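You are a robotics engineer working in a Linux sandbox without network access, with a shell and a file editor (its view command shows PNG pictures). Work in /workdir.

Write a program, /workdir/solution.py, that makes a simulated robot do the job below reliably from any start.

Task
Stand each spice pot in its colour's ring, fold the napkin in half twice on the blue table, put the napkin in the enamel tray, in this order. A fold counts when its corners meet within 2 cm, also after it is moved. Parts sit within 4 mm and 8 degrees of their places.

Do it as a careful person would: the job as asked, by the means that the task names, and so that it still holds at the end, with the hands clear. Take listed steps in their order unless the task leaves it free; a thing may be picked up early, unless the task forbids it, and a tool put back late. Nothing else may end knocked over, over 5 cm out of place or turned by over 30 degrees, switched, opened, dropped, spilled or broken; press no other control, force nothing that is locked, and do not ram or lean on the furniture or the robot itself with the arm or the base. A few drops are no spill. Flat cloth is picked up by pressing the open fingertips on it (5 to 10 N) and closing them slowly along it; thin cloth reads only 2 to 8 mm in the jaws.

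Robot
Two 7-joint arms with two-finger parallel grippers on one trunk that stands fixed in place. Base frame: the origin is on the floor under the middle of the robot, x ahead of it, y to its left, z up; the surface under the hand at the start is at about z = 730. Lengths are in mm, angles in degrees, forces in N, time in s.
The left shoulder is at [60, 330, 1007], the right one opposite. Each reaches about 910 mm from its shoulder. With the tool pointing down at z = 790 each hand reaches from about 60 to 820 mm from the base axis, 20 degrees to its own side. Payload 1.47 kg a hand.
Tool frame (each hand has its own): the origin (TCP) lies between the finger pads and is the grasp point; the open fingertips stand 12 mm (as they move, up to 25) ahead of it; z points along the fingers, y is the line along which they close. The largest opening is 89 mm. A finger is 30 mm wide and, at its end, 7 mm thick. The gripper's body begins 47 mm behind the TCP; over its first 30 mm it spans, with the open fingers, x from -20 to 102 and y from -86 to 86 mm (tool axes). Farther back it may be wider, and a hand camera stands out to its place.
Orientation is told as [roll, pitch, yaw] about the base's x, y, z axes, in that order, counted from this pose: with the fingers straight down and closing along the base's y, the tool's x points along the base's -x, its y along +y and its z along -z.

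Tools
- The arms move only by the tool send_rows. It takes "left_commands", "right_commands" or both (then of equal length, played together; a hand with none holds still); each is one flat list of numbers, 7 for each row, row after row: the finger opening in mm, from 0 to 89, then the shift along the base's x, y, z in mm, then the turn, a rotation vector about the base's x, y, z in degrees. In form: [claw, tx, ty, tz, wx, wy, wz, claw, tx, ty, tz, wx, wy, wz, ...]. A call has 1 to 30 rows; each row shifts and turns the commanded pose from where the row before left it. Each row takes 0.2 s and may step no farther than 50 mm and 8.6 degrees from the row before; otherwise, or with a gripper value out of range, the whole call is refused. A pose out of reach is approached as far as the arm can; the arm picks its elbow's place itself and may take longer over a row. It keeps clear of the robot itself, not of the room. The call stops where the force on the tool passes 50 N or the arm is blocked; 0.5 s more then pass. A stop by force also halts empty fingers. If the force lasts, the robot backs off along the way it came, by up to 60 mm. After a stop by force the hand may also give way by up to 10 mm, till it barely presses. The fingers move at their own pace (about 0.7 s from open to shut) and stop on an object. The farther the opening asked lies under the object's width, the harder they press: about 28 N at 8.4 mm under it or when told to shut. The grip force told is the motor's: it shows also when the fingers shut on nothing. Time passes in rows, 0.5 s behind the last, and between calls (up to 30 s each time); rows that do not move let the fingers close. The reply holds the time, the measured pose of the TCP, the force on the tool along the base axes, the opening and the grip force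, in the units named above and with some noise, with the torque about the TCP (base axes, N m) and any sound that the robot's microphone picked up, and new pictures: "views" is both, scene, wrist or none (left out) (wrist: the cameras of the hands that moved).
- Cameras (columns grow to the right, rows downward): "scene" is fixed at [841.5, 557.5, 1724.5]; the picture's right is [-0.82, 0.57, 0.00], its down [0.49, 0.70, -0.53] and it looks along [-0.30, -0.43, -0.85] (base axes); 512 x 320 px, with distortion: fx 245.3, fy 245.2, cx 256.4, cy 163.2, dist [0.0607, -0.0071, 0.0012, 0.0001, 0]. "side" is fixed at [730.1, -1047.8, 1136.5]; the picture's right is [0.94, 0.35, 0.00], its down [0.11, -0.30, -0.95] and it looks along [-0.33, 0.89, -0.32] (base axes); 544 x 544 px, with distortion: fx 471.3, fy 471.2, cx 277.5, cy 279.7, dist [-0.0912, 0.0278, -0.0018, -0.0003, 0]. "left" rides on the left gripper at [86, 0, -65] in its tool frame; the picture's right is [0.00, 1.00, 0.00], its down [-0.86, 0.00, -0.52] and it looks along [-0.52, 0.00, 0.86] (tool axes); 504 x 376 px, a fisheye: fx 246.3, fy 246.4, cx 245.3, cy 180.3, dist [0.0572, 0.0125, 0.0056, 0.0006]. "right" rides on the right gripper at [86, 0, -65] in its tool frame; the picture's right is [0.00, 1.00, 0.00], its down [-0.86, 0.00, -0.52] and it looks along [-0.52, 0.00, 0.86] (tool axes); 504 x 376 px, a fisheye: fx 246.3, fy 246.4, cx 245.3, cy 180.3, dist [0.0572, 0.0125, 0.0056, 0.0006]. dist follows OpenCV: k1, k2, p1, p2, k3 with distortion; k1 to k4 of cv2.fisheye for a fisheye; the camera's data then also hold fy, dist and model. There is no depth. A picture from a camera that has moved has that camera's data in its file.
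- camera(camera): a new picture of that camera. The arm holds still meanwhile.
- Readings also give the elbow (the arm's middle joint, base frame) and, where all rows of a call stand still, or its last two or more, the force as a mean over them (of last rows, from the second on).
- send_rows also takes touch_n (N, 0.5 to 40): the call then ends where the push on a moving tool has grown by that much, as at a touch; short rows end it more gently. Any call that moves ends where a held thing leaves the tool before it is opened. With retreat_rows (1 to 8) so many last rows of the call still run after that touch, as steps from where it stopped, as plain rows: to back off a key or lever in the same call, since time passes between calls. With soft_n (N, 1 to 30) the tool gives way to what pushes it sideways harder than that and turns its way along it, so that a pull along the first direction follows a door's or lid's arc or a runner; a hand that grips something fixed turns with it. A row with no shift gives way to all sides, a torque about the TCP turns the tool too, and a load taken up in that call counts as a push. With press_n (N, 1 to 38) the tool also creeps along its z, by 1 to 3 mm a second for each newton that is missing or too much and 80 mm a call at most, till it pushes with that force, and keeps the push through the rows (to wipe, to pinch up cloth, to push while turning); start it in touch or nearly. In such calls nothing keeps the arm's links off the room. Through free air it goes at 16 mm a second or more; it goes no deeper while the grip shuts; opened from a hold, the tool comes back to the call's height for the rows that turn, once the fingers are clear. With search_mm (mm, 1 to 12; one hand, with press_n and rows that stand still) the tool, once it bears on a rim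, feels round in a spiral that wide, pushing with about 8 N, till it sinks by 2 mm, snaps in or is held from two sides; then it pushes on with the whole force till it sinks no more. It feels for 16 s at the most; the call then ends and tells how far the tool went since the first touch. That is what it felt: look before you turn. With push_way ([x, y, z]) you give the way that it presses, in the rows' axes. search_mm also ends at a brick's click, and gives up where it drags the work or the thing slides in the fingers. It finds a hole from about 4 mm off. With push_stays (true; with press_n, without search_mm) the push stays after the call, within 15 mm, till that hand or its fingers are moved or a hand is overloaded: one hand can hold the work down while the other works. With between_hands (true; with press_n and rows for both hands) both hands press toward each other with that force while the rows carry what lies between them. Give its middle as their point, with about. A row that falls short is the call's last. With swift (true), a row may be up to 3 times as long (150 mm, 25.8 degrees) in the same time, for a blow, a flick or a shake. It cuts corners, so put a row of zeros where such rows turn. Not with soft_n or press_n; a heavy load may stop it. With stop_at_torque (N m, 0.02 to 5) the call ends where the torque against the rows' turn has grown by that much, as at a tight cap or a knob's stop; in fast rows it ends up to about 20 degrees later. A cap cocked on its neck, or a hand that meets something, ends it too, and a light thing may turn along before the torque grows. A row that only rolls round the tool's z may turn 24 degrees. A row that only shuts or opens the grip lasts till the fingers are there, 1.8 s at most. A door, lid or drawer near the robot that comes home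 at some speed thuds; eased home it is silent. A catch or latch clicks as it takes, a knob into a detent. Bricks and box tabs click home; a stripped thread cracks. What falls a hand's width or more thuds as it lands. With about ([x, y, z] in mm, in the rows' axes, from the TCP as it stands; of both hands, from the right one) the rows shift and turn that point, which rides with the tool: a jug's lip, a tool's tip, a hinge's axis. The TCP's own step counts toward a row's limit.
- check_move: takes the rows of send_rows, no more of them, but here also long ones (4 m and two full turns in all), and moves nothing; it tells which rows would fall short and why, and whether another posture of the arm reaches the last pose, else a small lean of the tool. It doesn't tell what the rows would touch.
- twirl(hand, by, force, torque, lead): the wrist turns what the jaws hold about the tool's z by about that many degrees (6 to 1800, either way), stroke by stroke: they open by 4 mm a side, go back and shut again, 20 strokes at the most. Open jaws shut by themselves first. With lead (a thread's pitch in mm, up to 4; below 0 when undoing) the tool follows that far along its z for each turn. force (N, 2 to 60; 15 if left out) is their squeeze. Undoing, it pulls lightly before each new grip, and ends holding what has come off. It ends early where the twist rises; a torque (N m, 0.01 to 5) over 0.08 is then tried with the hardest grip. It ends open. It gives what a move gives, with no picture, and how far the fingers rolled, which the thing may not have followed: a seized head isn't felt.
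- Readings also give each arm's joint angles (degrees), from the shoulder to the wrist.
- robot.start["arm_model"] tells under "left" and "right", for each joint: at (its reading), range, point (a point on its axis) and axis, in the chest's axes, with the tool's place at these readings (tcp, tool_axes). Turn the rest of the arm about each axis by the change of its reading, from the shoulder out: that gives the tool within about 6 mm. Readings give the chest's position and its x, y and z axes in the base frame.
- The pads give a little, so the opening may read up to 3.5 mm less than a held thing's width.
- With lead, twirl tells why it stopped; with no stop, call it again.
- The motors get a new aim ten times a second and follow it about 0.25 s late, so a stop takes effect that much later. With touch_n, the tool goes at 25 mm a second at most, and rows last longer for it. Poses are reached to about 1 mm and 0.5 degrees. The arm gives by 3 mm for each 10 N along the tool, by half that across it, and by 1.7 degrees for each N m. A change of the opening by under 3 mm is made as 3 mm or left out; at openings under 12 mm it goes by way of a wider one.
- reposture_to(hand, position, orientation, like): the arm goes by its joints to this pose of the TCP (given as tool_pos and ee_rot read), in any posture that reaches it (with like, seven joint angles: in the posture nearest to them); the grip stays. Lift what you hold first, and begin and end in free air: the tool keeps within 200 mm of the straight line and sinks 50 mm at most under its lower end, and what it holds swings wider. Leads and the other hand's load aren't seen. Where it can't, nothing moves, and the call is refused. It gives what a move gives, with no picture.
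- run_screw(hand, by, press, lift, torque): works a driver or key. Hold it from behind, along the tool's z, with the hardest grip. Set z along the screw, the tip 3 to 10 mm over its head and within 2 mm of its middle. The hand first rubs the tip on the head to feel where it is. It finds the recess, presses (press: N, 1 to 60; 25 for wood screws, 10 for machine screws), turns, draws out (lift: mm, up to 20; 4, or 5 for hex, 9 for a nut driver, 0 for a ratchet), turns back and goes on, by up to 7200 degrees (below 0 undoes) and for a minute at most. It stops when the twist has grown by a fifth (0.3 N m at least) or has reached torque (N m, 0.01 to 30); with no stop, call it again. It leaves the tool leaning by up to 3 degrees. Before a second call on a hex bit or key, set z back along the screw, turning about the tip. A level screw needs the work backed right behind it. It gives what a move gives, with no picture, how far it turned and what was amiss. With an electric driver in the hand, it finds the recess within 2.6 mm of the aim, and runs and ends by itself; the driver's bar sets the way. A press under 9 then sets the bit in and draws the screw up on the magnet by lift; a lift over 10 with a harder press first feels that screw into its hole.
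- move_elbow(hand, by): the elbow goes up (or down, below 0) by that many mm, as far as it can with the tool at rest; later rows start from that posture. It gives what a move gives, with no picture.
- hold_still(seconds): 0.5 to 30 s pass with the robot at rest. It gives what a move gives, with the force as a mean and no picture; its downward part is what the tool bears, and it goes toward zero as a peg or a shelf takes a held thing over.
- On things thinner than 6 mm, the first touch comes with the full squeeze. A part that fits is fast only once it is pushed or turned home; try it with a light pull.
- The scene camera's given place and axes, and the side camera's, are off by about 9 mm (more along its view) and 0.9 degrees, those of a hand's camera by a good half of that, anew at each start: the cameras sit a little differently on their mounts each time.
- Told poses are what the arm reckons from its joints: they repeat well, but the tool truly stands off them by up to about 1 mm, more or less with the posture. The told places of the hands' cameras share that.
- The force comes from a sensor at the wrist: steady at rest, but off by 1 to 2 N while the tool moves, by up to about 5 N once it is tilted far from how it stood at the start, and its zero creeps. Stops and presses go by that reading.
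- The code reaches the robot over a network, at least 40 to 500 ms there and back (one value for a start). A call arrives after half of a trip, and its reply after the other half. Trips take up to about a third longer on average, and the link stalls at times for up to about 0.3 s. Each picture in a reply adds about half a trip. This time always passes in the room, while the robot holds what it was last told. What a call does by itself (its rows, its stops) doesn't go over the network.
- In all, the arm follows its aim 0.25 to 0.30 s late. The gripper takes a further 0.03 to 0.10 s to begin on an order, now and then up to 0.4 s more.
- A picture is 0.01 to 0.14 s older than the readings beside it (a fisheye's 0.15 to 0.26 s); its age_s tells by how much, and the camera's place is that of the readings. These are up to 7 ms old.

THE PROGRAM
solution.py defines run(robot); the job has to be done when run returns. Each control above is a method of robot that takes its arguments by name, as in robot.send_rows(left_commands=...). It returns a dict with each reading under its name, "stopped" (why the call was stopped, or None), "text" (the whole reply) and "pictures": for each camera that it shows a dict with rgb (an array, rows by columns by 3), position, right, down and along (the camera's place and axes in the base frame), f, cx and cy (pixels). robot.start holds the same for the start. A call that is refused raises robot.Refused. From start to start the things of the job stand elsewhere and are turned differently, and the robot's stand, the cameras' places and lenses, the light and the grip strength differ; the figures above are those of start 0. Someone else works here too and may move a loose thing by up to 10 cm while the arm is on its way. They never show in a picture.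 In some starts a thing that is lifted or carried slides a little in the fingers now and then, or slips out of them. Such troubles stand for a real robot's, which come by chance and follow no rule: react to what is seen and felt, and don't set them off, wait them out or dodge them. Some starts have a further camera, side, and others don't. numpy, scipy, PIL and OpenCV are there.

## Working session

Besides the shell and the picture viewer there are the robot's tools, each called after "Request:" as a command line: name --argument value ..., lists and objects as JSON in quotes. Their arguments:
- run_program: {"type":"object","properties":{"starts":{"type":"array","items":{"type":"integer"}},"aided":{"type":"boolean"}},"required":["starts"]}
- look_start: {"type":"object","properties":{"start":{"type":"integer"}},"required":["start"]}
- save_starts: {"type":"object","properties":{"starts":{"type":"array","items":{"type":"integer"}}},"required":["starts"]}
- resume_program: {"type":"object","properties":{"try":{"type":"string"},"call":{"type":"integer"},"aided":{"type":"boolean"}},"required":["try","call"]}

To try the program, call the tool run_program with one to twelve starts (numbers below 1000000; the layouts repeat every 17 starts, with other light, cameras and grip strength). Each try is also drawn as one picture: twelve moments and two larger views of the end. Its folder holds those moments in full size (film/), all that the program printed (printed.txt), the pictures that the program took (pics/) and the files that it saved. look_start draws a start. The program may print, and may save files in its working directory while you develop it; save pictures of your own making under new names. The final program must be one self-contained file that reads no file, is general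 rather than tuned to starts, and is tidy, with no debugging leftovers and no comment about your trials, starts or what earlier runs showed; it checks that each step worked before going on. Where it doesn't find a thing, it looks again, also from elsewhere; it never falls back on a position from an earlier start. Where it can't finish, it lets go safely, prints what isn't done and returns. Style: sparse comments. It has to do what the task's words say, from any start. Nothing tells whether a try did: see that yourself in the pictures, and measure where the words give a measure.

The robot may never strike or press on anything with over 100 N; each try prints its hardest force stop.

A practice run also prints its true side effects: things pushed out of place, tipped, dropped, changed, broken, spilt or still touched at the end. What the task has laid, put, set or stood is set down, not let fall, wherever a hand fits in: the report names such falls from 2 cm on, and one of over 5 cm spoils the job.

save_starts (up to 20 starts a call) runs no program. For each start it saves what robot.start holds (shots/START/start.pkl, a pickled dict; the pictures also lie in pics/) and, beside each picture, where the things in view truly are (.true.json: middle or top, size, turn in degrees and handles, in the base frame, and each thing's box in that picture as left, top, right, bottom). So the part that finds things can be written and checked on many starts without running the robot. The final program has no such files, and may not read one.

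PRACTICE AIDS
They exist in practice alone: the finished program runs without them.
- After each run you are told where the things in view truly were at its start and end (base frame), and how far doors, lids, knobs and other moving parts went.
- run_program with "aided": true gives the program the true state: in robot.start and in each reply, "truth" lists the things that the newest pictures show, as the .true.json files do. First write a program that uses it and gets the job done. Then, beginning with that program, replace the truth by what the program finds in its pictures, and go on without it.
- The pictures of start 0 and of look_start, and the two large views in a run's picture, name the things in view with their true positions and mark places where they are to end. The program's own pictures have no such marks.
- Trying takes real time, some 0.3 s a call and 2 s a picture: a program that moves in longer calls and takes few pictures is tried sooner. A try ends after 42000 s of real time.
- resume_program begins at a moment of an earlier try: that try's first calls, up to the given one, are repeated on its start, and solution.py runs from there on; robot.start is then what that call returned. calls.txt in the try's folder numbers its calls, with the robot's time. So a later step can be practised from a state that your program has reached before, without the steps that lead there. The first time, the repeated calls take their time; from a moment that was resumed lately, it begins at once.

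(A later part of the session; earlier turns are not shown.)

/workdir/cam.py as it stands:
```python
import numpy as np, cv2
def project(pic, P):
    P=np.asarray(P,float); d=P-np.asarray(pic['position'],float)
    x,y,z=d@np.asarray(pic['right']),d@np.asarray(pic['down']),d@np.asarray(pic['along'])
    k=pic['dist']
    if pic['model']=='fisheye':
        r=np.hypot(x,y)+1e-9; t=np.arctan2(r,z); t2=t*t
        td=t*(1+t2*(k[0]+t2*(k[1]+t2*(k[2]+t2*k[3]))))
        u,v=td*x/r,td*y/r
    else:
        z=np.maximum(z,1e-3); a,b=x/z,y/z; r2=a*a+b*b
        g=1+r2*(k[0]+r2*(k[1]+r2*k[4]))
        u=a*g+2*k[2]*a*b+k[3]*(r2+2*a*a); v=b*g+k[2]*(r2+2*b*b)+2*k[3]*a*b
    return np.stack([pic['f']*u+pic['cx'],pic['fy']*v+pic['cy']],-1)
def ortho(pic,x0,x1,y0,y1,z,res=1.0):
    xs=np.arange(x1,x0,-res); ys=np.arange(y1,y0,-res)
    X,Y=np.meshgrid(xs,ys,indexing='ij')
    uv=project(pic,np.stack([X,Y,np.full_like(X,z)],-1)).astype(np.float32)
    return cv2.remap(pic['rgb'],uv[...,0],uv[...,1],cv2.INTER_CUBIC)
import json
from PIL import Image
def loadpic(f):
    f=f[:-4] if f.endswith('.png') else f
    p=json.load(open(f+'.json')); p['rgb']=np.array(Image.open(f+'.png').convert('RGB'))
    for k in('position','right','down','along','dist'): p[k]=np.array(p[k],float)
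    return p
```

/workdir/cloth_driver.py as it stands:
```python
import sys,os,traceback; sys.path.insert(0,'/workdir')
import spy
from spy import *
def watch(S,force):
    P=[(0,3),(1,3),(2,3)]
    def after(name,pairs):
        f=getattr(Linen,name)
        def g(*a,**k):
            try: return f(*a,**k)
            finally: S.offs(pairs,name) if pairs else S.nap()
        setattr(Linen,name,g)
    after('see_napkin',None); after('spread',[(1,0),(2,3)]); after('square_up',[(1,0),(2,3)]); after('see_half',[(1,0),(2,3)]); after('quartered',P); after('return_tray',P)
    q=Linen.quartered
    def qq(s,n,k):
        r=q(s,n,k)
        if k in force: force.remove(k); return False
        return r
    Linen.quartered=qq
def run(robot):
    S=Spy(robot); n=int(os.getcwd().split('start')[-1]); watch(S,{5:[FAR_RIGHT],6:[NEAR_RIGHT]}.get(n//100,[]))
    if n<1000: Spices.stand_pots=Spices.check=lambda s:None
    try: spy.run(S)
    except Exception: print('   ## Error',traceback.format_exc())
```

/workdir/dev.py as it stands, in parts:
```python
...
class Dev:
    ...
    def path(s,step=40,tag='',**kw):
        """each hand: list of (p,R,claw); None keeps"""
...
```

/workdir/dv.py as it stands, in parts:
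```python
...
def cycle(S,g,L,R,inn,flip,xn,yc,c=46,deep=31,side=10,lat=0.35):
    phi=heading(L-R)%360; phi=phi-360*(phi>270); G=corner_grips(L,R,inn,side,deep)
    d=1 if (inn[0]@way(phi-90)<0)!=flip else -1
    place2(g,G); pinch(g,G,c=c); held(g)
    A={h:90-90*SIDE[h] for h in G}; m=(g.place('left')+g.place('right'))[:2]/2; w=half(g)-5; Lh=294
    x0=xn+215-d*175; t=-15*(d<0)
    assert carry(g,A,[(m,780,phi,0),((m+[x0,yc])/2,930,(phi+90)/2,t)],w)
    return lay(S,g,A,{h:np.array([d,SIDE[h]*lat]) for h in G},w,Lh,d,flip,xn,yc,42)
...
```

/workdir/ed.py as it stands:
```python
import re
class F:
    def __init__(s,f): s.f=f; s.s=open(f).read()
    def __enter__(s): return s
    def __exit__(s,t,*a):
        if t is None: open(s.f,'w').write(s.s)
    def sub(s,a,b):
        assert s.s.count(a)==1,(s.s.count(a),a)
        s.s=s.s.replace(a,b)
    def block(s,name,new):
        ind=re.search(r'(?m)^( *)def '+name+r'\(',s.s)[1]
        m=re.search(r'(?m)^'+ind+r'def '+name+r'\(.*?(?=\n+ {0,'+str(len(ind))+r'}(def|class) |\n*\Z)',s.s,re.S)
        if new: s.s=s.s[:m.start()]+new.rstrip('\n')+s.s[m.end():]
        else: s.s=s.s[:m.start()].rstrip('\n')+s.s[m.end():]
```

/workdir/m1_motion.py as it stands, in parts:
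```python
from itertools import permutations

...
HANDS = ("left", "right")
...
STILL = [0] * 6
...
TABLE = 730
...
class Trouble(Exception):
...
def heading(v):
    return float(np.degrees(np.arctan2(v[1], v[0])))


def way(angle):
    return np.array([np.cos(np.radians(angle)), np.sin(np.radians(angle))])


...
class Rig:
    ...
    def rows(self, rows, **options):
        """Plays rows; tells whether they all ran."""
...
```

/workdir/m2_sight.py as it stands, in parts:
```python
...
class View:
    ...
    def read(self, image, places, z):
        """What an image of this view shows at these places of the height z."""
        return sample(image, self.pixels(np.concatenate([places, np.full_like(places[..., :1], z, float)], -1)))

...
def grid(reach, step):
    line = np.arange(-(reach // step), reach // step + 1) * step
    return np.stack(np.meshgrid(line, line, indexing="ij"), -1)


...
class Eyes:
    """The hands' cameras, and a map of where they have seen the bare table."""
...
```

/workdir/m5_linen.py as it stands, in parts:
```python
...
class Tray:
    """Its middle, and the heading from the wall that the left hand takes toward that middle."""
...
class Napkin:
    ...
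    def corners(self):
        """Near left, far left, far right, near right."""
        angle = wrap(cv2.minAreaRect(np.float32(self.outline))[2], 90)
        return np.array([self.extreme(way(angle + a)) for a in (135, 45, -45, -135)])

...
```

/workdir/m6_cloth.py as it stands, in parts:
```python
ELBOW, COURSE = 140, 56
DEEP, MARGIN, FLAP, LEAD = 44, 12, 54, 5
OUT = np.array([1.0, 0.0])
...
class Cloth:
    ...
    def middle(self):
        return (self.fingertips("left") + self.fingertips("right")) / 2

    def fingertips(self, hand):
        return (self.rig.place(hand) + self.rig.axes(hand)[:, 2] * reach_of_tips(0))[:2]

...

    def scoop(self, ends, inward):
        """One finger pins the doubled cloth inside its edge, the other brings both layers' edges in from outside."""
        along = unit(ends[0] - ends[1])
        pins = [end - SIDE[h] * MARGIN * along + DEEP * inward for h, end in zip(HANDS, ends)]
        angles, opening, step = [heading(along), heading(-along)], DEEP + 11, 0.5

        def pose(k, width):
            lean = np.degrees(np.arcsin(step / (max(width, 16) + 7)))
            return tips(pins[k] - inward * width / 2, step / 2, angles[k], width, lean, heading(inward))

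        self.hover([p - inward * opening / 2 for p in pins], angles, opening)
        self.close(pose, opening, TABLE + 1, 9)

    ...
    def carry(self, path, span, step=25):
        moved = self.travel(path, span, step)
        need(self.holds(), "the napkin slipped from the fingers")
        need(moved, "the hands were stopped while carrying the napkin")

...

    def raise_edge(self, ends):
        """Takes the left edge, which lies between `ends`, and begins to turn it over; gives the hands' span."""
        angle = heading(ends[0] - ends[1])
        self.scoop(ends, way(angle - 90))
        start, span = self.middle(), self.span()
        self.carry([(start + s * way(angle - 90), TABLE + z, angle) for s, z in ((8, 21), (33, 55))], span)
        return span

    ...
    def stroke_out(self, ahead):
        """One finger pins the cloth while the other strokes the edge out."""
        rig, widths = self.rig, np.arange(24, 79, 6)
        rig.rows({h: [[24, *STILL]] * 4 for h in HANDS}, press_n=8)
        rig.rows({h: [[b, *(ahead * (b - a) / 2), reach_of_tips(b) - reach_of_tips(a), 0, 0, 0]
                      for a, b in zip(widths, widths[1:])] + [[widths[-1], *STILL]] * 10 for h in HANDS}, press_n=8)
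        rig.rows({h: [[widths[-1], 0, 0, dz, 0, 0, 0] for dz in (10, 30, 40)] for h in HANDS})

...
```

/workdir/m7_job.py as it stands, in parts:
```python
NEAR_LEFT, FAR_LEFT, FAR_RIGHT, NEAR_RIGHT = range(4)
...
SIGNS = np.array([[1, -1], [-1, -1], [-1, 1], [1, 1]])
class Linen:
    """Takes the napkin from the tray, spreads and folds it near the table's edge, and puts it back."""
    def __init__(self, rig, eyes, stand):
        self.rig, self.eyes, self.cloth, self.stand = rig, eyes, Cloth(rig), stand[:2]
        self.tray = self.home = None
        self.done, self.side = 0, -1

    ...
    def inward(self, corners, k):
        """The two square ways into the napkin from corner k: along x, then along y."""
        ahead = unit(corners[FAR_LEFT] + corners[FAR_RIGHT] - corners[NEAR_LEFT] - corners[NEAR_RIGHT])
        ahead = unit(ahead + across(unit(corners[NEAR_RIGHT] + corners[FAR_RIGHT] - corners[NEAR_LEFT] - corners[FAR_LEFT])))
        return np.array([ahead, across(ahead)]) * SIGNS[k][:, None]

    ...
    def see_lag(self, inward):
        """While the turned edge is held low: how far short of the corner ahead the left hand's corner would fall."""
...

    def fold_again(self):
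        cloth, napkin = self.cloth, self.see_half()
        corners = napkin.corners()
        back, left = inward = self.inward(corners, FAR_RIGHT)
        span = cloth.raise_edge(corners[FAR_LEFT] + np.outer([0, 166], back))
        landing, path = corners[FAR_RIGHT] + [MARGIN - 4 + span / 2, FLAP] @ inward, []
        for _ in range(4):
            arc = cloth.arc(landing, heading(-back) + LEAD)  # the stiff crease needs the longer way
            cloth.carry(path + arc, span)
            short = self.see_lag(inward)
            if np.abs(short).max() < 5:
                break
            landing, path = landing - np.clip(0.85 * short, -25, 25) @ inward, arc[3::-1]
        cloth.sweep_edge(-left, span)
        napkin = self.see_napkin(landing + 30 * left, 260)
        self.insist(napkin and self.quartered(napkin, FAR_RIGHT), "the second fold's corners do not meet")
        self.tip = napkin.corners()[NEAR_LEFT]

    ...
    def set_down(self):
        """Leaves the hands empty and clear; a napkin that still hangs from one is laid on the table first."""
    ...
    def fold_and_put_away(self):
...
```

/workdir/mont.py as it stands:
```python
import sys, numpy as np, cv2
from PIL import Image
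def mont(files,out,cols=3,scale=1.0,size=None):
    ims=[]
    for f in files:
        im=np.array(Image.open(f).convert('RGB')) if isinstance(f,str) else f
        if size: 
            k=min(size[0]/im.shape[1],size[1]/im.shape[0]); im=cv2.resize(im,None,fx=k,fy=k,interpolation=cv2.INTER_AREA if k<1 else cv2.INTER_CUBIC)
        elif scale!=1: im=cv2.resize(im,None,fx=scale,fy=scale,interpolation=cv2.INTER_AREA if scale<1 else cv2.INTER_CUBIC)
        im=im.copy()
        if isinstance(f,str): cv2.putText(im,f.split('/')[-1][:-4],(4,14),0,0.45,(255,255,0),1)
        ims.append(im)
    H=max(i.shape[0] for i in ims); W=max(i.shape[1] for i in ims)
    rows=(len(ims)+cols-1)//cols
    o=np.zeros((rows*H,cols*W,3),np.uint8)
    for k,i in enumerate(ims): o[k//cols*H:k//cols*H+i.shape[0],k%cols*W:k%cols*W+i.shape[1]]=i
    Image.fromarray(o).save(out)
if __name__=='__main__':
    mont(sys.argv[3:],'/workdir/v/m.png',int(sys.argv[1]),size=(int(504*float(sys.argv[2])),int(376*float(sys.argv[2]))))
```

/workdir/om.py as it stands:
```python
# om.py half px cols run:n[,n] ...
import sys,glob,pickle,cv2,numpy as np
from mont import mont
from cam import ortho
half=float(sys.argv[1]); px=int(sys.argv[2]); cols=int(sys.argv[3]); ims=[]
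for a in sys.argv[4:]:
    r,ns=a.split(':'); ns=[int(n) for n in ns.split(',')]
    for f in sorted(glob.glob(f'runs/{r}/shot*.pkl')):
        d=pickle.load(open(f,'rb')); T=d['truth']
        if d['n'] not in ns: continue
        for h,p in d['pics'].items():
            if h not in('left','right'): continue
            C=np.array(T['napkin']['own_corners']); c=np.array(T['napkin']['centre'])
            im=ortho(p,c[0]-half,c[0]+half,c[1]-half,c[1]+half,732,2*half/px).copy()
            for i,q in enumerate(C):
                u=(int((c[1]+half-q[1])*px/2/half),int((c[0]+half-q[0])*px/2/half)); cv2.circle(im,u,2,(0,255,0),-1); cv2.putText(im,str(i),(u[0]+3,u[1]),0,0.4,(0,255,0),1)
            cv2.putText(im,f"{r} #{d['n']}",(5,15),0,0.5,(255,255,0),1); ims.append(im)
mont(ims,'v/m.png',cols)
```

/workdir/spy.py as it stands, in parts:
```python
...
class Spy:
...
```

```bash
cd /workdir && python3 - <<'E'
from ed import F
with F('m1_motion.py') as f:
    f.sub("from itertools import permutations","from itertools import cycle, permutations")
with F('m6_cloth.py') as f:
    f.sub('''    def scoop(self, ends, inward):
        """One finger pins the doubled cloth inside its edge, the other brings both layers' edges in from outside."""''',
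'''    def scoop(self, ends, inward, step):
        """One finger pins the doubled cloth inside its edge; the other, `step` lower, brings both layers' edges in from outside."""''')
    f.sub("angles, opening, step = [heading(along), heading(-along)], DEEP + 11, 0.5","angles, opening = [heading(along), heading(-along)], DEEP + 11")
    f.block('raise_edge','''    def raise_edge(self, angle):
        """Begins to turn the scooped edge over; gives the hands' span."""
        start, span = self.middle(), self.span()
        self.carry([(start + s * way(angle - 90), TABLE + z, angle) for s, z in ((8, 21), (33, 55))], span)
        return span
''')
    f.sub('''        rig, widths = self.rig, np.arange(24, 79, 6)
        rig.rows({h: [[24, *STILL]] * 4 for h in HANDS}, press_n=8)''','''        rig, widths = self.rig, [self.rig.claw["left"], *range(30, 79, 6)]
        rig.rows({h: [[widths[0], *STILL]] * 4 for h in HANDS}, press_n=8)''')
with F('m7_job.py') as f:
    f.sub("self.done, self.side = 0, -1","self.done, self.side, self.scoops = 0, -1, cycle((0.5, 1.65))")
    f.sub('''    def fold_again(self):''','''    def take_edge(self, corner, inward):
        """Both hands take the doubled napkin's left edge, the left one at its loose corners."""
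        back, left = inward
        self.cloth.scoop(corner + np.outer([0, 166], back), -left, next(self.scoops))
        view = self.eyes.view("left")
        beside = view.read(view.tint, self.cloth.fingertips("left") + (grid(4, 1) + [4, 20]) @ inward, TABLE + 1)
        print("   ## beside", np.median(beside[..., 0] - beside[..., 1]))
        if np.median(beside[..., 0] - beside[..., 1]) > 0.2:
            self.cloth.stroke_out(left)
            raise Trouble("the fingers caught only the upper layer")

    def fold_again(self):''')
    f.sub("        span = cloth.raise_edge(corners[FAR_LEFT] + np.outer([0, 166], back))\n","        self.take_edge(corners[FAR_LEFT], inward)\n        span = cloth.raise_edge(heading(-back))\n")
E
sed -n '/def raise_edge/,/def sweep_edge/p' m6_cloth.py; grep -E "## (cal|plan|hems|tray \[)" runs/129_start751/log.txt | head -12; cat nudge_driver.py | head -30
```

```text
    def raise_edge(self, angle):
        """Begins to turn the scooped edge over; gives the hands' span."""
        start, span = self.middle(), self.span()
        self.carry([(start + s * way(angle - 90), TABLE + z, angle) for s, z in ((8, 21), (33, 55))], span)
        return span

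    def sweep_edge(self, ahead, span):
   ## cal 6 [ 0.5 -0.9  3.1 -0.1  0.7  0.1] [ 389.7 -182.8    6.1] 0.2806076712726705
   ## cal 4 [-0.4 -2.   3.9 -0.2  0.4  0.3] 0.8523929255932444
   ## tray [632.3 365.9] -53.102593314185555
   ## plan 210 685 [420.   99.2]
   ## tray [631.6 366.5] -53.13315669022361
   ## tray [351.2 384.4] -179.54255076469485
   ## tray [350.2 383.2] -179.6446886357767
   ## tray [351.3 436.2] -179.39611007414308
   ## hems [ 7.  -6.3]
   ## hems [-1.  -5.9]
   ## tray [350.2 435.9] -179.3312898681603
   ## tray [632.5 367.5] -52.90751276066237
import sys,os,traceback; sys.path.insert(0,'/workdir')
import spy
from spy import *
from cloth_driver import watch
P=[(0,3),(1,3),(2,3)]
def nudge(rig,corner,inward,wide):
    back,ahead=inward
    spot,angle,w=(corner+58*back-20*ahead,heading(ahead),OPEN) if wide else (corner+7*back-14*ahead,heading(ahead)-90,0)
    need(rig.move({"left":[tips(spot,TABLE+z,angle,w) for z in (100,40)]}) and rig.move({"left":[tips(spot,TABLE+4,angle,w)]},touch_n=4),ASTRAY)
    rig.rows({"left":[[w,*STILL]]*4},press_n=3)
    rig.rows({"left":[[w,*(4*ahead),0,0,0,0]]*15+[[w,*STILL]]*3},press_n=3)
    rig.rows({"left":[[w,*(-s*ahead),dz,0,0,0] for s,dz in ((6,1),(10,10),(0,30))]})
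def run(robot):
    S=Spy(robot); n=int(os.getcwd().split('start')[-1]); watch(S,[])
    g=Rig(S); e=Eyes(g); sp=Spices(g,e); sp.calibrate(); L=Linen(g,e,sp.stand); cloth=L.cloth
    try:
        L.survey()
        for _ in range(3):
            try: L.fold_once(); napkin=L.see_half(); break
            except Trouble as t: print('Trouble',t); L.set_down()
        corners=napkin.corners(); back,left=inward=L.inward(corners,FAR_RIGHT)
        sc=cloth.scoop
        def scoop(*a): sc(*a); S.camera(camera='left'); S.nap('scooped')
        cloth.scoop=scoop
        span=cloth.raise_edge(corners[FAR_LEFT]+np.outer([0,166],back))
        landing=corners[FAR_RIGHT]+[MARGIN+5+span/2,FLAP]@inward
        cloth.carry(cloth.arc(landing,heading(-back)),span); L.see_lag(inward); S.nap('landed')
        cloth.sweep_edge(-left,span); spot=landing+30*left
        for k in range(4):
            napkin=L.see_napkin(spot,260); L.quartered(napkin,FAR_RIGHT); spot=napkin.middle
```

```bash
cd /workdir && python3 - <<'E'
from ed import F
with F('m6_cloth.py') as f:
    f.sub("DEEP, MARGIN, FLAP, LEAD = 44, 12, 54, 5","DEEP, MARGIN, FLAP, LEAD, OVERLAP = 44, 12, 52, 5, 3")
with F('m7_job.py') as f:
    f.sub("short = self.see_lag(inward)\n","short = self.see_lag(inward) + [0, OVERLAP]\n")
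E
cat > retry_driver.py <<'E'
import sys,os,traceback; sys.path.insert(0,'/workdir')
import spy
from spy import *
from cloth_driver import watch
def run(robot):
    S=Spy(robot); watch(S,[]); g=Rig(S); e=Eyes(g); e.mount['left']=np.array([-0.4,-2,3.9,-0.2,0.4,0.3])
    L=Linen(g,e,np.array([389.7,-182.8])); L.edge,L.left,L.centre=210,685,np.array([420,99.2]); L.tray=Tray([351.3,436.2],-179.4)
    L.hems=10+5*SIGNS*np.array([1,-1]); L.done=1; L.side=1; L.survey=lambda:None
    C=np.array([[280,268],[444.5,279],[453,-71],[282,-83]])
    try:
        try: L.take_edge(C[1],L.inward(C,2)); return
        except Trouble as t: print('Trouble',t); L.set_down()
        L.fold_and_put_away()
    except Exception: print('   ## Error',traceback.format_exc())
E
cp retry_driver.py solution.py
```

```text
(no output)
```

Request:
resume_program --try "129_start751" --call 149 --aided true

```text
start 751: the program ran to its end; ended at 345 s after 7 calls; force stops 0; side effects: napkin is still touched; picture: runs/138_start751/film.png
truly, at the start (base frame, mm): spice stand middle [390.0, -183.0, 743.0], turned 6.0 degrees; salt pot middle [488.0, -391.0, 758.0], turned -141.0 degrees; pepper pot middle [768.0, -523.0, 758.0], turned 43.0 degrees; chilli pot middle [565.0, -371.0, 758.0], turned 77.0 degrees; turmeric pot middle [519.0, -450.0, 758.0], turned -23.0 degrees; coriander pot middle [756.0, -445.0, 758.0], turned 155.0 degrees; cumin pot middle [599.0, -298.0, 758.0], turned 87.0 degrees; ginger pot middle [693.0, -508.0, 758.0], turned -118.0 degrees; cloves pot middle [334.0, -470.0, 758.0], turned 138.0 degrees; napkin middle [630.0, 366.0, 749.0], its own corners [[510.0, 392.0, 735.0], [613.0, 211.0, 735.0], [750.0, 311.0, 735.0], [644.0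, 505.0, 735.0]], 40% lying open; blue table top [640.0, 45.0, 730.0], turned -90.0 degrees; linen tray top [632.0, 366.0, 734.0], turned -53.0 degrees
truly, at the end (base frame, mm): spice stand middle [390.0, -183.0, 743.0], turned 6.0 degrees; salt pot middle [488.0, -391.0, 758.0], turned -141.0 degrees; pepper pot middle [768.0, -523.0, 758.0], turned 43.0 degrees; chilli pot middle [565.0, -371.0, 758.0], turned 77.0 degrees; turmeric pot middle [519.0, -450.0, 758.0], turned -23.0 degrees; coriander pot middle [756.0, -445.0, 758.0], turned 155.0 degrees; cumin pot middle [599.0, -298.0, 758.0], turned 87.0 degrees; ginger pot middle [693.0, -508.0, 758.0], turned -118.0 degrees; cloves pot middle [334.0, -470.0, 758.0], turned 138.0 degrees; napkin middle [367.0, 98.0, 733.0], its own corners [[437.0, 237.0, 738.0], [444.0, 237.0, 752.0], [451.0, -63.0, 734.0], [447.0, -56.0, 731.0]], 48% lying open; blue table top [640.0, 45.0, 730.0], turned -90.0 degrees; linen tray top [350.0, 436.0, 734.0], turned -180.0 degrees; enamel tray middle [350.0, 436.0, 742.0], turned -180.0 degrees; yellow t-shirt middle [730.0, 53.0, 763.0], its own corners (two of the hem, then the upper outer ends) [[677.0, -26.0, 732.0], [657.0, 150.0, 735.0], [725.0, 120.0, 731.0], [733.0, 31.0, 731.0]], the middle of its top edge [747.0, 117.0, 732.0], 18% lying open
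```

```bash
cd /workdir; grep -E "##|Trouble|NAP" runs/138*/log.txt | cut -c1-170; ns=$(grep "NAP" runs/138_start751/log.txt | sed 's/.*#\([0-9]*\) .*/\1/' | tr '\n' ',' | sed 's/,$//'); python3 om.py 200 400 4 138_start751:$ns
```

```text
   ## beside -0.0065638414Traceback (most recent call last):
  File "/workdir/om.py", line 7, in <module>
    r,ns=a.split(':'); ns=[int(n) for n in ns.split(',')]
                           ~~~^^^
ValueError: invalid literal for int() with base 10: ''
```

View /workdir/v/m.png

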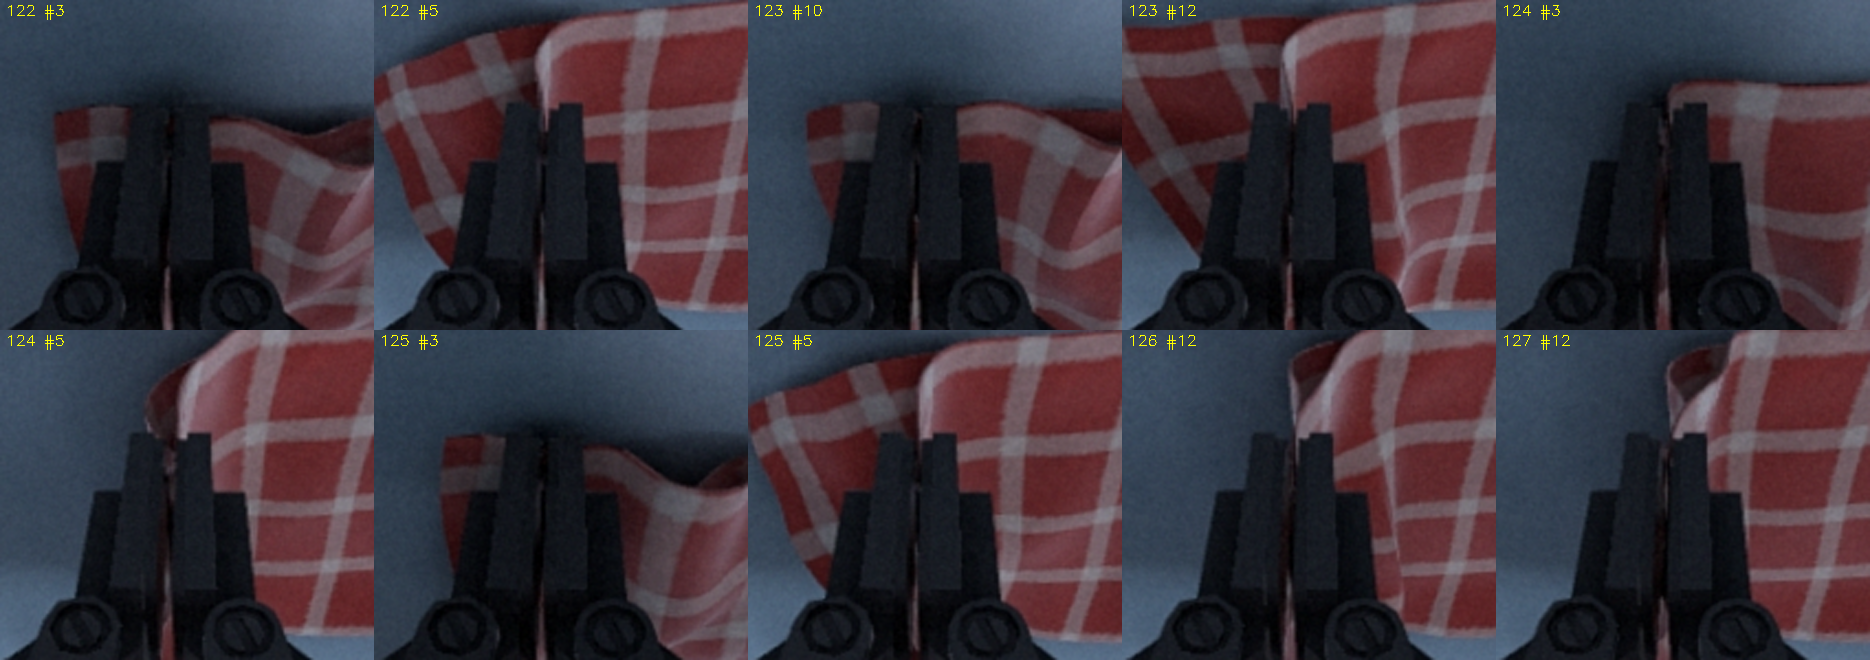

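```bash
cd /workdir && python3 - <<'E'
s=open('retry_driver.py').read()
s=s.replace("        try: L.take_edge(C[1],L.inward(C,2)); return\n","        c=L.cloth; hv=c.hover; c.hover=lambda *a:setattr(c,'hover',hv); L.scoops=cycle((-0.6,1.65,0.5)); iw=L.inward(C,2)\n        try: L.take_edge(c.fingertips('left')+[-12,16.5]@iw,iw); c.stroke_out(iw[1]); L.set_down()\n")
open('retry_driver.py','w').write(s)
E
cp retry_driver.py solution.py
```

```text
(no output)
```

Request:
resume_program --try "129_start751" --call 149 --aided true

```text
start 751: the program ran to its end; ended at 506 s after 72 calls; force stops 0; side effects: none; picture: runs/139_start751/film.png
truly, at the start (base frame, mm): spice stand middle [390.0, -183.0, 743.0], turned 6.0 degrees; salt pot middle [488.0, -391.0, 758.0], turned -141.0 degrees; pepper pot middle [768.0, -523.0, 758.0], turned 43.0 degrees; chilli pot middle [565.0, -371.0, 758.0], turned 77.0 degrees; turmeric pot middle [519.0, -450.0, 758.0], turned -23.0 degrees; coriander pot middle [756.0, -445.0, 758.0], turned 155.0 degrees; cumin pot middle [599.0, -298.0, 758.0], turned 87.0 degrees; ginger pot middle [693.0, -508.0, 758.0], turned -118.0 degrees; cloves pot middle [334.0, -470.0, 758.0], turned 138.0 degrees; napkin middle [630.0, 366.0, 749.0], its own corners [[510.0, 392.0, 735.0], [613.0, 211.0, 735.0], [750.0, 311.0, 735.0], [644.0, 505.0, 735.0]], 40% lying open; blue table top [640.0, 45.0, 730.0], turned -90.0 degrees; linen tray top [632.0, 366.0, 734.0], turned -53.0 degrees
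truly, at the end (base frame, mm): spice stand middle [390.0, -183.0, 743.0], turned 6.0 degrees; salt pot middle [488.0, -391.0, 758.0], turned -141.0 degrees; pepper pot middle [768.0, -523.0, 758.0], turned 43.0 degrees; chilli pot middle [565.0, -371.0, 758.0], turned 77.0 degrees; turmeric pot middle [519.0, -450.0, 758.0], turned -23.0 degrees; coriander pot middle [756.0, -445.0, 758.0], turned 155.0 degrees; cumin pot middle [599.0, -298.0, 758.0], turned 87.0 degrees; ginger pot middle [693.0, -508.0, 758.0], turned -118.0 degrees; cloves pot middle [334.0, -470.0, 758.0], turned 138.0 degrees; napkin middle [436.0, 320.0, 740.0], its own corners [[372.0, 224.0, 738.0], [372.0, 229.0, 736.0], [366.0, 226.0, 735.0], [374.0, 225.0, 735.0]], 25% lying open; blue table top [640.0, 45.0, 730.0], turned -90.0 degrees; linen tray top [436.0, 315.0, 734.0], turned -169.0 degrees; enamel tray middle [436.0, 315.0, 742.0], turned -169.0 degrees; inner sleeve middle [470.0, -665.0, 767.0], turned 0.0 degrees
```

```bash
cd /workdir; grep -E "##|Trouble|NAP" runs/139*/log.txt | cut -c1-170; ns=$(grep "NAP" runs/139_start751/log.txt | sed 's/.*#\([0-9]*\) .*/\1/' | tr '\n' ',' | sed 's/,$//'); python3 om.py 200 400 4 139_start751:$ns
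```

```text
   ## beside 0.4087966
Trouble the fingers caught only the upper layer
   ## napkin (np.float64(0.49), np.True_, [[282, 263], [440, 275], [457, -63], [285, -76]])
   NAP  #17 [[440, 272, 734], [447, 257, 731], [456, -62, 734], [452, -55, 731]] 0.5 748.0 d [16, 319, 8, 327, 334, 312]
   ## half [159.2 338.2 172.  338.4]
   ## parting [-0.6 18.9] 0
   ## parting [1.5 0.4] 0
   ## offs see_half #17 [[7, -15, -3], [4, -7, 3]] max 334
   ## beside -0.012751564
   ## lag [449.2 -61.1] [ 1.5 55.9] [-8.5  3.9] 8
   ## lag [447.9 -61.1] [ 6.7 50.3] [-3.3 -2. ] 7
   ## napkin (np.float64(0.25), np.True_, [[282, 86], [457, 70], [451, -91], [277, -78]])
   NAP  #42 [[451, -90, 732], [450, -85, 732], [441, -91, 731], [440, -83, 731]] 0.26 756.0 d [5, 10, 8, 13, 10, 10]
   ## quarter [175.  161.3 174.3 163.9]
   ## parting [2.9 2.4] 0
   ## offs quartered #42 [[11, -7, 1], [10, -2, 1], [1, -8, 0]] max 13
   ## tray fit 0.8
   ## tray [348.5 443.9] -178.23049355144929
   ## tray fit 0.96
   ## tray [436.5 314.7] -168.77010081007927
   ## tray fit 0.96
   ## tray [436.  314.7] -168.73946632311615
   ## quarter [153.9 160.1 169.8 164.6]
   ## parting [5.9 1.6] 0
   ## offs quartered #72 [[-2, -1, 3], [-2, 4, 1], [-8, 1, 0]] max 8
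```

View /workdir/v/m.png

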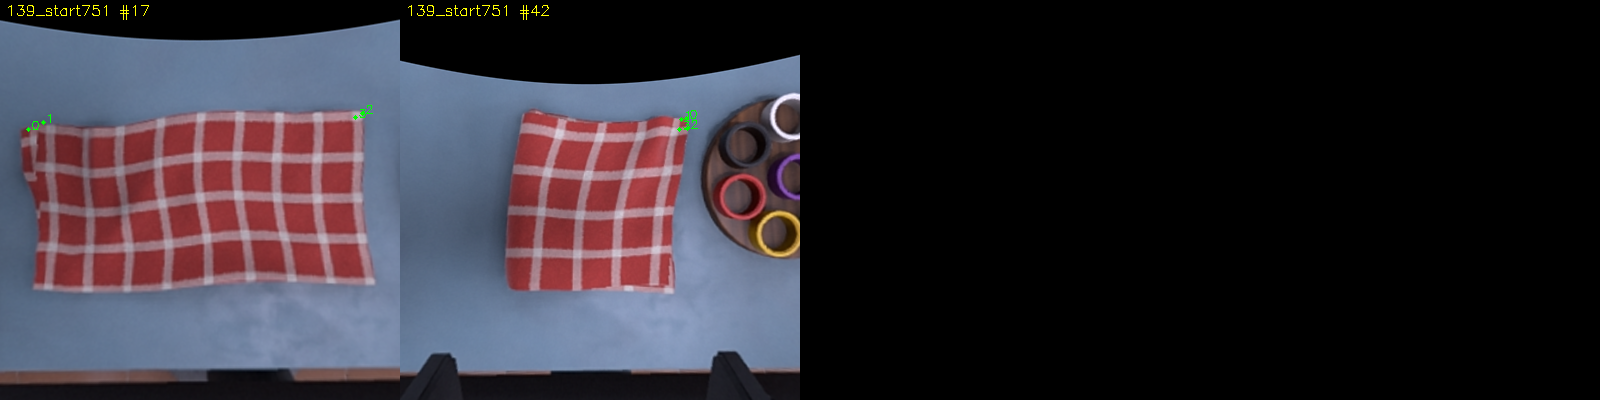

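```bash
cd /workdir && ls runs/115_start2009 runs/115_start2009/film; cat runs/115_start2009/printed.txt; grep -v -E "^[0-9]+ [0-9.]+ s [a-z_]+$" runs/115_start2009/calls.txt | head; grep -l "stops so far" runs/*/log.txt | tail -30
```

```text
runs/115_start2009:
calls.txt
film
film.png
mounts.pkl
pics
printed.txt
solution.py

runs/115_start2009/film:
00_0s.png
01_35s.png
02_75s.png
03_102s.png
04_152s.png
05_217s.png
06_306s.png
07_428s.png
08_587s.png
09_688s.png
10_808s.png
11_905s.png
Trouble: a pot was lost on its way
Done.
runs/030_start5/log.txt
runs/030_start9/log.txt
runs/040_start5/log.txt
runs/069_start2/log.txt
runs/069_start9/log.txt
runs/070_start2/log.txt
runs/084_start4/log.txt
runs/085_start2/log.txt
runs/093_start2/log.txt
runs/114_start523/log.txt
runs/129_start744/log.txt
```

```bash
cd /workdir && for f in runs/069_start2 runs/069_start9 runs/070_start2 runs/084_start4 runs/085_start2 runs/093_start2 runs/114_start523; do echo "== $f"; grep -m1 -B4 "stops so far" $f/log.txt | cut -c1-230; done; cat runs/115_start2009/calls.txt | awk 'NR>1{printf "%s:%.1f:%s ", $1, $2-p, substr($4,1,3)} {p=$2}' | fold -w 220 | head -40
```

```text
== runs/069_start2
74 repo  4s t162  |r [262  70 895] y-1 F[0 0 1] gap30.0 g0 q[  55    1    9  128    0   51 -116]
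75 send  2s t166 stopped in row 3 (left hand): the arm was blocked (arm near  |l [404 231 877] y179 F[0 0 0] gap55.2 g0 |r [262 126 876] y-1 F[ 0 -1  0] gap55.2 g0
     > left hand out of reach, approached as far as the arm can: row 3 (row 3: the arm would meet the other arm; short by 11.0 mm and 0.0 degrees)
     > right hand out of reach, approached as far as the arm can: row 3 (row 3: the arm would meet the other arm; short by 11.0 mm and 0.0 degrees)
     > stops so far: 1
== runs/069_start9
45 repo  2s t91  |l [365 344 894] y-96 F[0 0 0] gap87.6 g0 q[ -4 -28   1 156   1  52  81]
46 repo  2s t93  |r [350 -26 895] y89 F[0 0 0] gap50.4 g0 q[ 44  -4   2 134   0  50 137]
47 send  1s t95  |l [365 314 865] y-96 F[0 0 0] gap46.0 g0 |r [352   4 864] y89 F[0 0 0] gap46.4 g0
48 send  2s t96 stopped in row 3 (right hand): the force on the tool passed  |l [365 314 777] y-96 F[0 0 0] gap46.0 g0 |r [352   3 779] y89 F[0 0 2] gap46.4 g0
     > stops so far: 1, the hardest at 50 N
== runs/070_start2
81 send  2s t176  |l [394  50 882] y-174 F[0 0 0] gap88.0 g0 |r [257  37 895] y5 F[0 0 0] gap30.4 g0
      W [[241, 166, 731], [240, 159, 743], [235, -161, 739], [272, -167, 731]]
82 send  3s t178 stopped in row 3 (right hand): the arm was blocked; the comm |l [399  69 881] y-173 F[0 0 0] gap23.6 g0 |r [256  65 888] y5 F[0 0 1] gap24.4 g0
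     > the right wrist leant on something, up to 27 N
     > stops so far: 1
== runs/084_start4
40 send  1s t281  |l [288 269 879] y90 F[0 0 0] gap24.1 g0
41 repo  1s t282  |l [287 272 865] y90 F[0 0 0] gap24.1 g0 q[ 15 -43  -1 170  -1  53 -75] e373
42 send  1s t284  |l [286 272 771] y90 F[0 0 0] gap24.1 g0
43 send press_n=10 8s t286 stopped in row 7 (left hand): the force on the tool passed i |l [288 271 757] y90 F[1 0 1] gap23.5 g0
     > stops so far: 1, the hardest at 63 N
== runs/085_start2
   ## tray [343.5 371.7] -180.21365769927067
   ## trayerr [0.5 0.7] -0.2
   ## in tray [[105.0, 111.0], [122.0, -85.0]]
54 repo  2s t91 stopped (left hand): the force on the tool passed its limit  |l [347 456 956] y-128 F[ 1 -4  0] gap88.0 g0 q[-25 -32   3 149  -2  62  30] e281
     > stops so far: 1, the hardest at 61 N
== runs/093_start2
   ## stack [234.1 195.5] [234.1 182.6] [-0.1 13. ] 0.36
   ## true #169 {0: [0, 7, 1], 1: [2, 18, 17]}
170 repo  1s t326  |l [252 178 847] y180 F[0 0 0] gap87.6 g0 q[ 37 -38   0 171   2  46  35] e412
171 send  1s t328 stopped in row 3 (left hand): the force on the tool passed i |l [252 176 772] y180 F[0 0 0] gap33.5 g0
     > stops so far: 1, the hardest at 192 N
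== runs/114_start523
255 repo  4s t478  |l [610 176 895] y-90 F[0 0 0] gap88.5 g0 q[ 16  23  -1  98   0  59 106] e284
256 repo  5s t481  |r [ 610 -197  896] y90 F[0 0 0] gap23.9 g0 q[ 13  22   0 100   0  58 103] e-293
257 send  4s t483  |l [610 176 866] y-90 F[0 0 0] gap24.3 g0 |r [ 611 -136  865] y90 F[0 0 0] gap23.9 g0
258 send  3s t484 stopped in row 3 (right hand): the force on the tool passed  |l [609 176 768] y-90 F[ 0  0 -1] gap24.3 g0 |r [ 611 -136  771] y90 F[0 0 0] gap23.9 g0
     > stops so far: 1, the hardest at 50 N
2:3.6:rep 3:0.3:cam 4:2.4:rep 5:0.3:cam 6:3.1:rep 7:1.0:sen 8:0.4:cam 9:1.4:sen 10:2.8:rep 11:1.1:sen 12:0.3:cam 13:1.3:sen 14:3.0:rep 15:1.1:sen 16:0.3:cam 17:1.4:sen 18:2.6:rep 19:0.3:cam 20:3.1:rep 21:0.3:cam 22:4.0:r
ep 23:3.3:rep 24:0.3:cam 25:2.0:rep 26:0.3:cam 27:3.6:rep 28:0.3:cam 29:4.1:rep 30:0.3:cam 31:3.9:rep 32:2.5:rep 33:0.3:cam 34:3.1:rep 35:0.4:cam 36:2.1:rep 37:0.3:cam 38:2.2:rep 39:0.3:cam 40:3.4:rep 41:0.3:cam 42:2.6:r
ep 43:0.3:cam 44:7.0:rep 45:1.1:sen 46:0.3:cam 47:1.7:sen 48:2.6:sen 49:0.3:cam 50:1.9:sen 51:1.5:sen 52:3.8:sen 53:0.3:cam 54:2.0:sen 55:4.3:sen 56:1.5:sen 57:1.6:sen 58:1.6:sen 59:0.4:cam 60:3.9:rep 61:1.1:sen 62:0.3:c
am 63:1.7:sen 64:2.7:sen 65:0.3:cam 66:2.8:sen 67:2.2:sen 68:5.7:sen 69:0.3:cam 70:2.0:sen 71:4.4:sen 72:1.5:sen 73:1.6:sen 74:1.6:sen 75:0.3:cam 76:2.8:rep 77:1.3:sen 78:0.3:cam 79:1.8:sen 80:2.6:sen 81:0.3:cam 82:2.0:s
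en 83:1.4:sen 84:2.9:sen 85:0.3:cam 86:2.2:sen 87:4.3:sen 88:1.5:sen 89:1.5:sen 90:1.6:sen 91:0.3:cam 92:3.4:rep 93:1.8:sen 94:0.3:cam 95:2.5:sen 96:3.4:sen 97:0.3:cam 98:2.0:sen 99:2.2:sen 100:5.3:sen 101:0.3:cam 102:2.
0:sen 103:4.4:sen 104:1.6:sen 105:1.5:sen 106:1.6:sen 107:0.4:cam 108:2.9:rep 109:1.0:sen 110:0.4:cam 111:1.7:sen 112:2.6:sen 113:0.3:cam 114:1.7:sen 115:1.5:sen 116:1.9:sen 117:1.4:sen 118:1.7:sen 119:1.4:rep 120:0.4:ca
m 121:3.1:rep 122:0.3:cam 123:2.1:rep 124:0.3:cam 125:3.0:rep 126:0.3:cam 127:3.6:rep 128:0.3:cam 129:1.9:rep 130:0.3:cam 131:5.3:rep 132:1.1:sen 133:0.3:cam 134:1.3:sen 135:3.8:rep 136:1.0:sen 137:0.3:cam 138:4.5:sen 13
9:1.2:rep 140:1.5:sen 141:1.6:sen 142:3.2:sen 143:1.5:sen 144:1.4:sen 145:5.6:sen 146:2.3:sen 147:4.5:sen 148:1.4:sen 149:1.5:sen 150:1.7:sen 151:4.3:rep 152:1.0:sen 153:0.4:cam 154:1.2:sen 155:3.8:rep 156:1.0:sen 157:0.
3:cam 158:3.6:sen 159:3.8:rep 160:1.3:sen 161:0.3:cam 162:1.7:sen 163:4.4:rep 164:1.4:sen 165:0.3:cam 166:1.6:sen 167:4.0:rep 168:1.3:sen 169:1.6:sen 170:2.4:sen 171:1.7:sen 172:4.0:sen 173:1.8:sen 174:1.4:sen 175:3.4:se
n 176:1.7:rep 177:1.0:sen 178:0.4:cam 179:1.4:sen 180:3.7:rep 181:1.1:sen 182:0.3:cam 183:2.7:sen 184:2.4:rep 185:1.0:sen 186:0.4:cam 187:1.7:sen 188:2.6:sen 189:0.3:cam 190:1.9:sen 191:1.5:sen 192:2.4:sen 193:0.4:cam 19
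4:2.1:sen 195:4.3:sen 196:1.5:sen 197:1.6:sen 198:1.7:sen 199:0.3:cam 200:3.4:rep 201:1.9:sen 202:0.3:cam 203:2.5:sen 204:2.5:sen 205:0.4:cam 206:1.7:sen 207:2.3:sen 208:3.8:sen 209:0.3:cam 210:1.9:sen 211:4.4:sen 212:1.
5:sen 213:1.4:sen 214:1.7:sen 215:0.3:cam 216:2.0:rep 217:1.3:sen 218:0.3:cam 219:2.5:sen 220:2.7:sen 221:0.3:cam 222:1.9:sen 223:1.6:sen 224:3.7:sen 225:0.3:cam 226:2.0:sen 227:4.2:sen 228:1.5:sen 229:2.2:sen 230:1.7:se
n 231:0.3:cam 232:2.9:rep 233:1.1:sen 234:0.3:cam 235:1.7:sen 236:2.7:sen 237:0.3:cam 238:1.5:sen 239:1.4:sen 240:1.7:sen 241:1.3:rep 242:1.0:sen 243:0.3:cam 244:1.5:sen 245:1.5:rep 246:1.1:sen 247:0.3:cam 248:2.4:sen 24
9:2.6:sen 250:0.3:cam 251:1.7:sen 252:2.3:sen 253:4.0:sen 254:0.3:cam 255:2.7:sen 256:4.3:sen 257:1.5:sen 258:2.2:sen 259:1.7:sen 260:0.3:cam 261:2.2:rep 262:0.3:cam 263:1.8:rep 264:0.4:cam 265:2.8:rep 266:2.8:rep 267:0.
3:cam 268:3.0:rep 269:0.3:cam 270:3.0:rep 271:0.4:cam 272:2.0:rep 273:0.4:cam 274:2.7:rep 275:0.3:cam 276:2.9:rep 277:0.3:cam 278:2.7:sen 279:2.2:sen 280:1.6:sen 281:4.3:sen 282:1.4:sen 283:1.5:sen 284:1.9:sen 285:1.0:se
n 286:2.9:rep 287:0.3:cam 288:2.8:rep 289:2.8:rep 290:1.8:sen 291:2.3:sen 292:1.6:sen 293:8.9:sen 294:2.3:sen 295:2.0:sen 296:3.1:sen 297:2.0:sen 298:2.5:sen 299:3.9:sen 300:1.1:sen 301:2.4:sen 302:1.3:sen 303:1.2:sen 30
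4:2.5:rep 305:1.3:sen 306:1.6:sen 307:1.1:sen 308:2.9:rep 309:0.3:cam 310:3.8:rep 311:0.4:cam 312:1.9:sen 313:2.1:sen 314:1.7:sen 315:1.5:sen 316:1.4:sen 317:1.5:sen 318:1.9:sen 319:1.0:sen 320:2.8:rep 321:0.3:cam 322:2.
5:rep 323:0.3:cam 324:3.0:rep 325:3.1:rep 326:1.4:sen 327:2.3:sen 328:1.7:sen 329:4.2:sen 330:2.3:sen 331:2.9:sen 332:2.0:sen 333:2.1:sen 334:3.8:sen 335:1.5:sen 336:1.5:sen 337:2.3:sen 338:1.5:sen 339:1.2:sen 340:2.3:re
p 341:1.3:sen 342:1.6:sen 343:1.1:sen 344:2.8:rep 345:0.3:cam 346:3.4:rep 347:2.4:rep 348:1.4:sen 349:1.6:sen 350:2.0:sen 351:3.6:sen 352:2.0:sen 353:1.1:sen 354:2.3:rep 355:1.1:sen 356:1.6:sen 357:1.1:sen 358:2.6:rep 35
9:0.3:cam 360:3.0:rep 361:2.4:rep 362:2.0:sen 363:2.3:sen 364:1.8:sen 365:3.7:sen 366:1.4:sen 367:1.1:sen 368:2.3:rep 369:1.1:sen 370:1.8:sen 371:1.1:sen 372:2.5:rep 373:0.3:cam 374:3.0:rep 375:1.9:rep 376:1.5:sen 377:1.
6:sen 378:1.6:sen 379:5.1:sen 380:2.3:sen 381:2.7:sen 382:2.3:sen 383:1.5:sen 384:3.4:sen 385:1.1:sen 386:1.7:sen 387:1.2:sen 388:1.3:sen 389:2.3:rep 390:1.2:sen 391:1.7:sen 392:1.1:sen 393:2.0:rep 394:0.3:cam 395:4.8:re
p 396:5.2:rep 397:3.2:sen 398:2.3:sen 399:1.7:sen 400:3.6:sen 401:2.3:sen 402:1.5:sen 403:3.8:sen 404:0.3:cam 405:5.7:sen 406:0.3:cam 407:5.5:sen 408:0.4:cam 409:2.0:sen 410:3.7:sen 411:1.6:sen 412:4.7:sen 413:1.6:sen 41
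4:1.4:sen 415:5.1:rep 416:1.2:sen 417:1.5:sen 418:1.0:sen 419:2.5:rep 420:0.3:cam 421:5.1:rep 422:0.4:cam 423:1.9:sen 424:2.1:sen 425:1.7:sen 426:2.3:sen 427:1.5:sen 428:1.4:sen 429:1.9:sen 430:1.1:sen 431:2.6:rep 432:0.
4:cam 433:2.3:rep 434:0.3:cam 435:2.1:rep 436:1.3:sen 437:2.0:sen 438:1.8:sen 439:10.3:sen 440:2.2:sen 441:6.9:sen 442:2.6:sen 443:2.7:sen 444:1.1:sen 445:1.6:sen 446:1.1:sen 447:3.7:rep 448:0.3:cam 449:2.8:rep 450:0.3:c
am 451:3.4:rep 452:0.3:cam 453:1.9:sen 454:2.1:sen 455:1.7:sen 456:3.8:sen 457:1.5:sen 458:1.5:sen 459:1.6:sen 460:1.1:sen 461:2.5:rep 462:0.4:cam 463:3.8:rep 464:2.6:rep 465:0.4:cam 466:1.9:rep 467:0.3:cam 468:2.9:rep 
```

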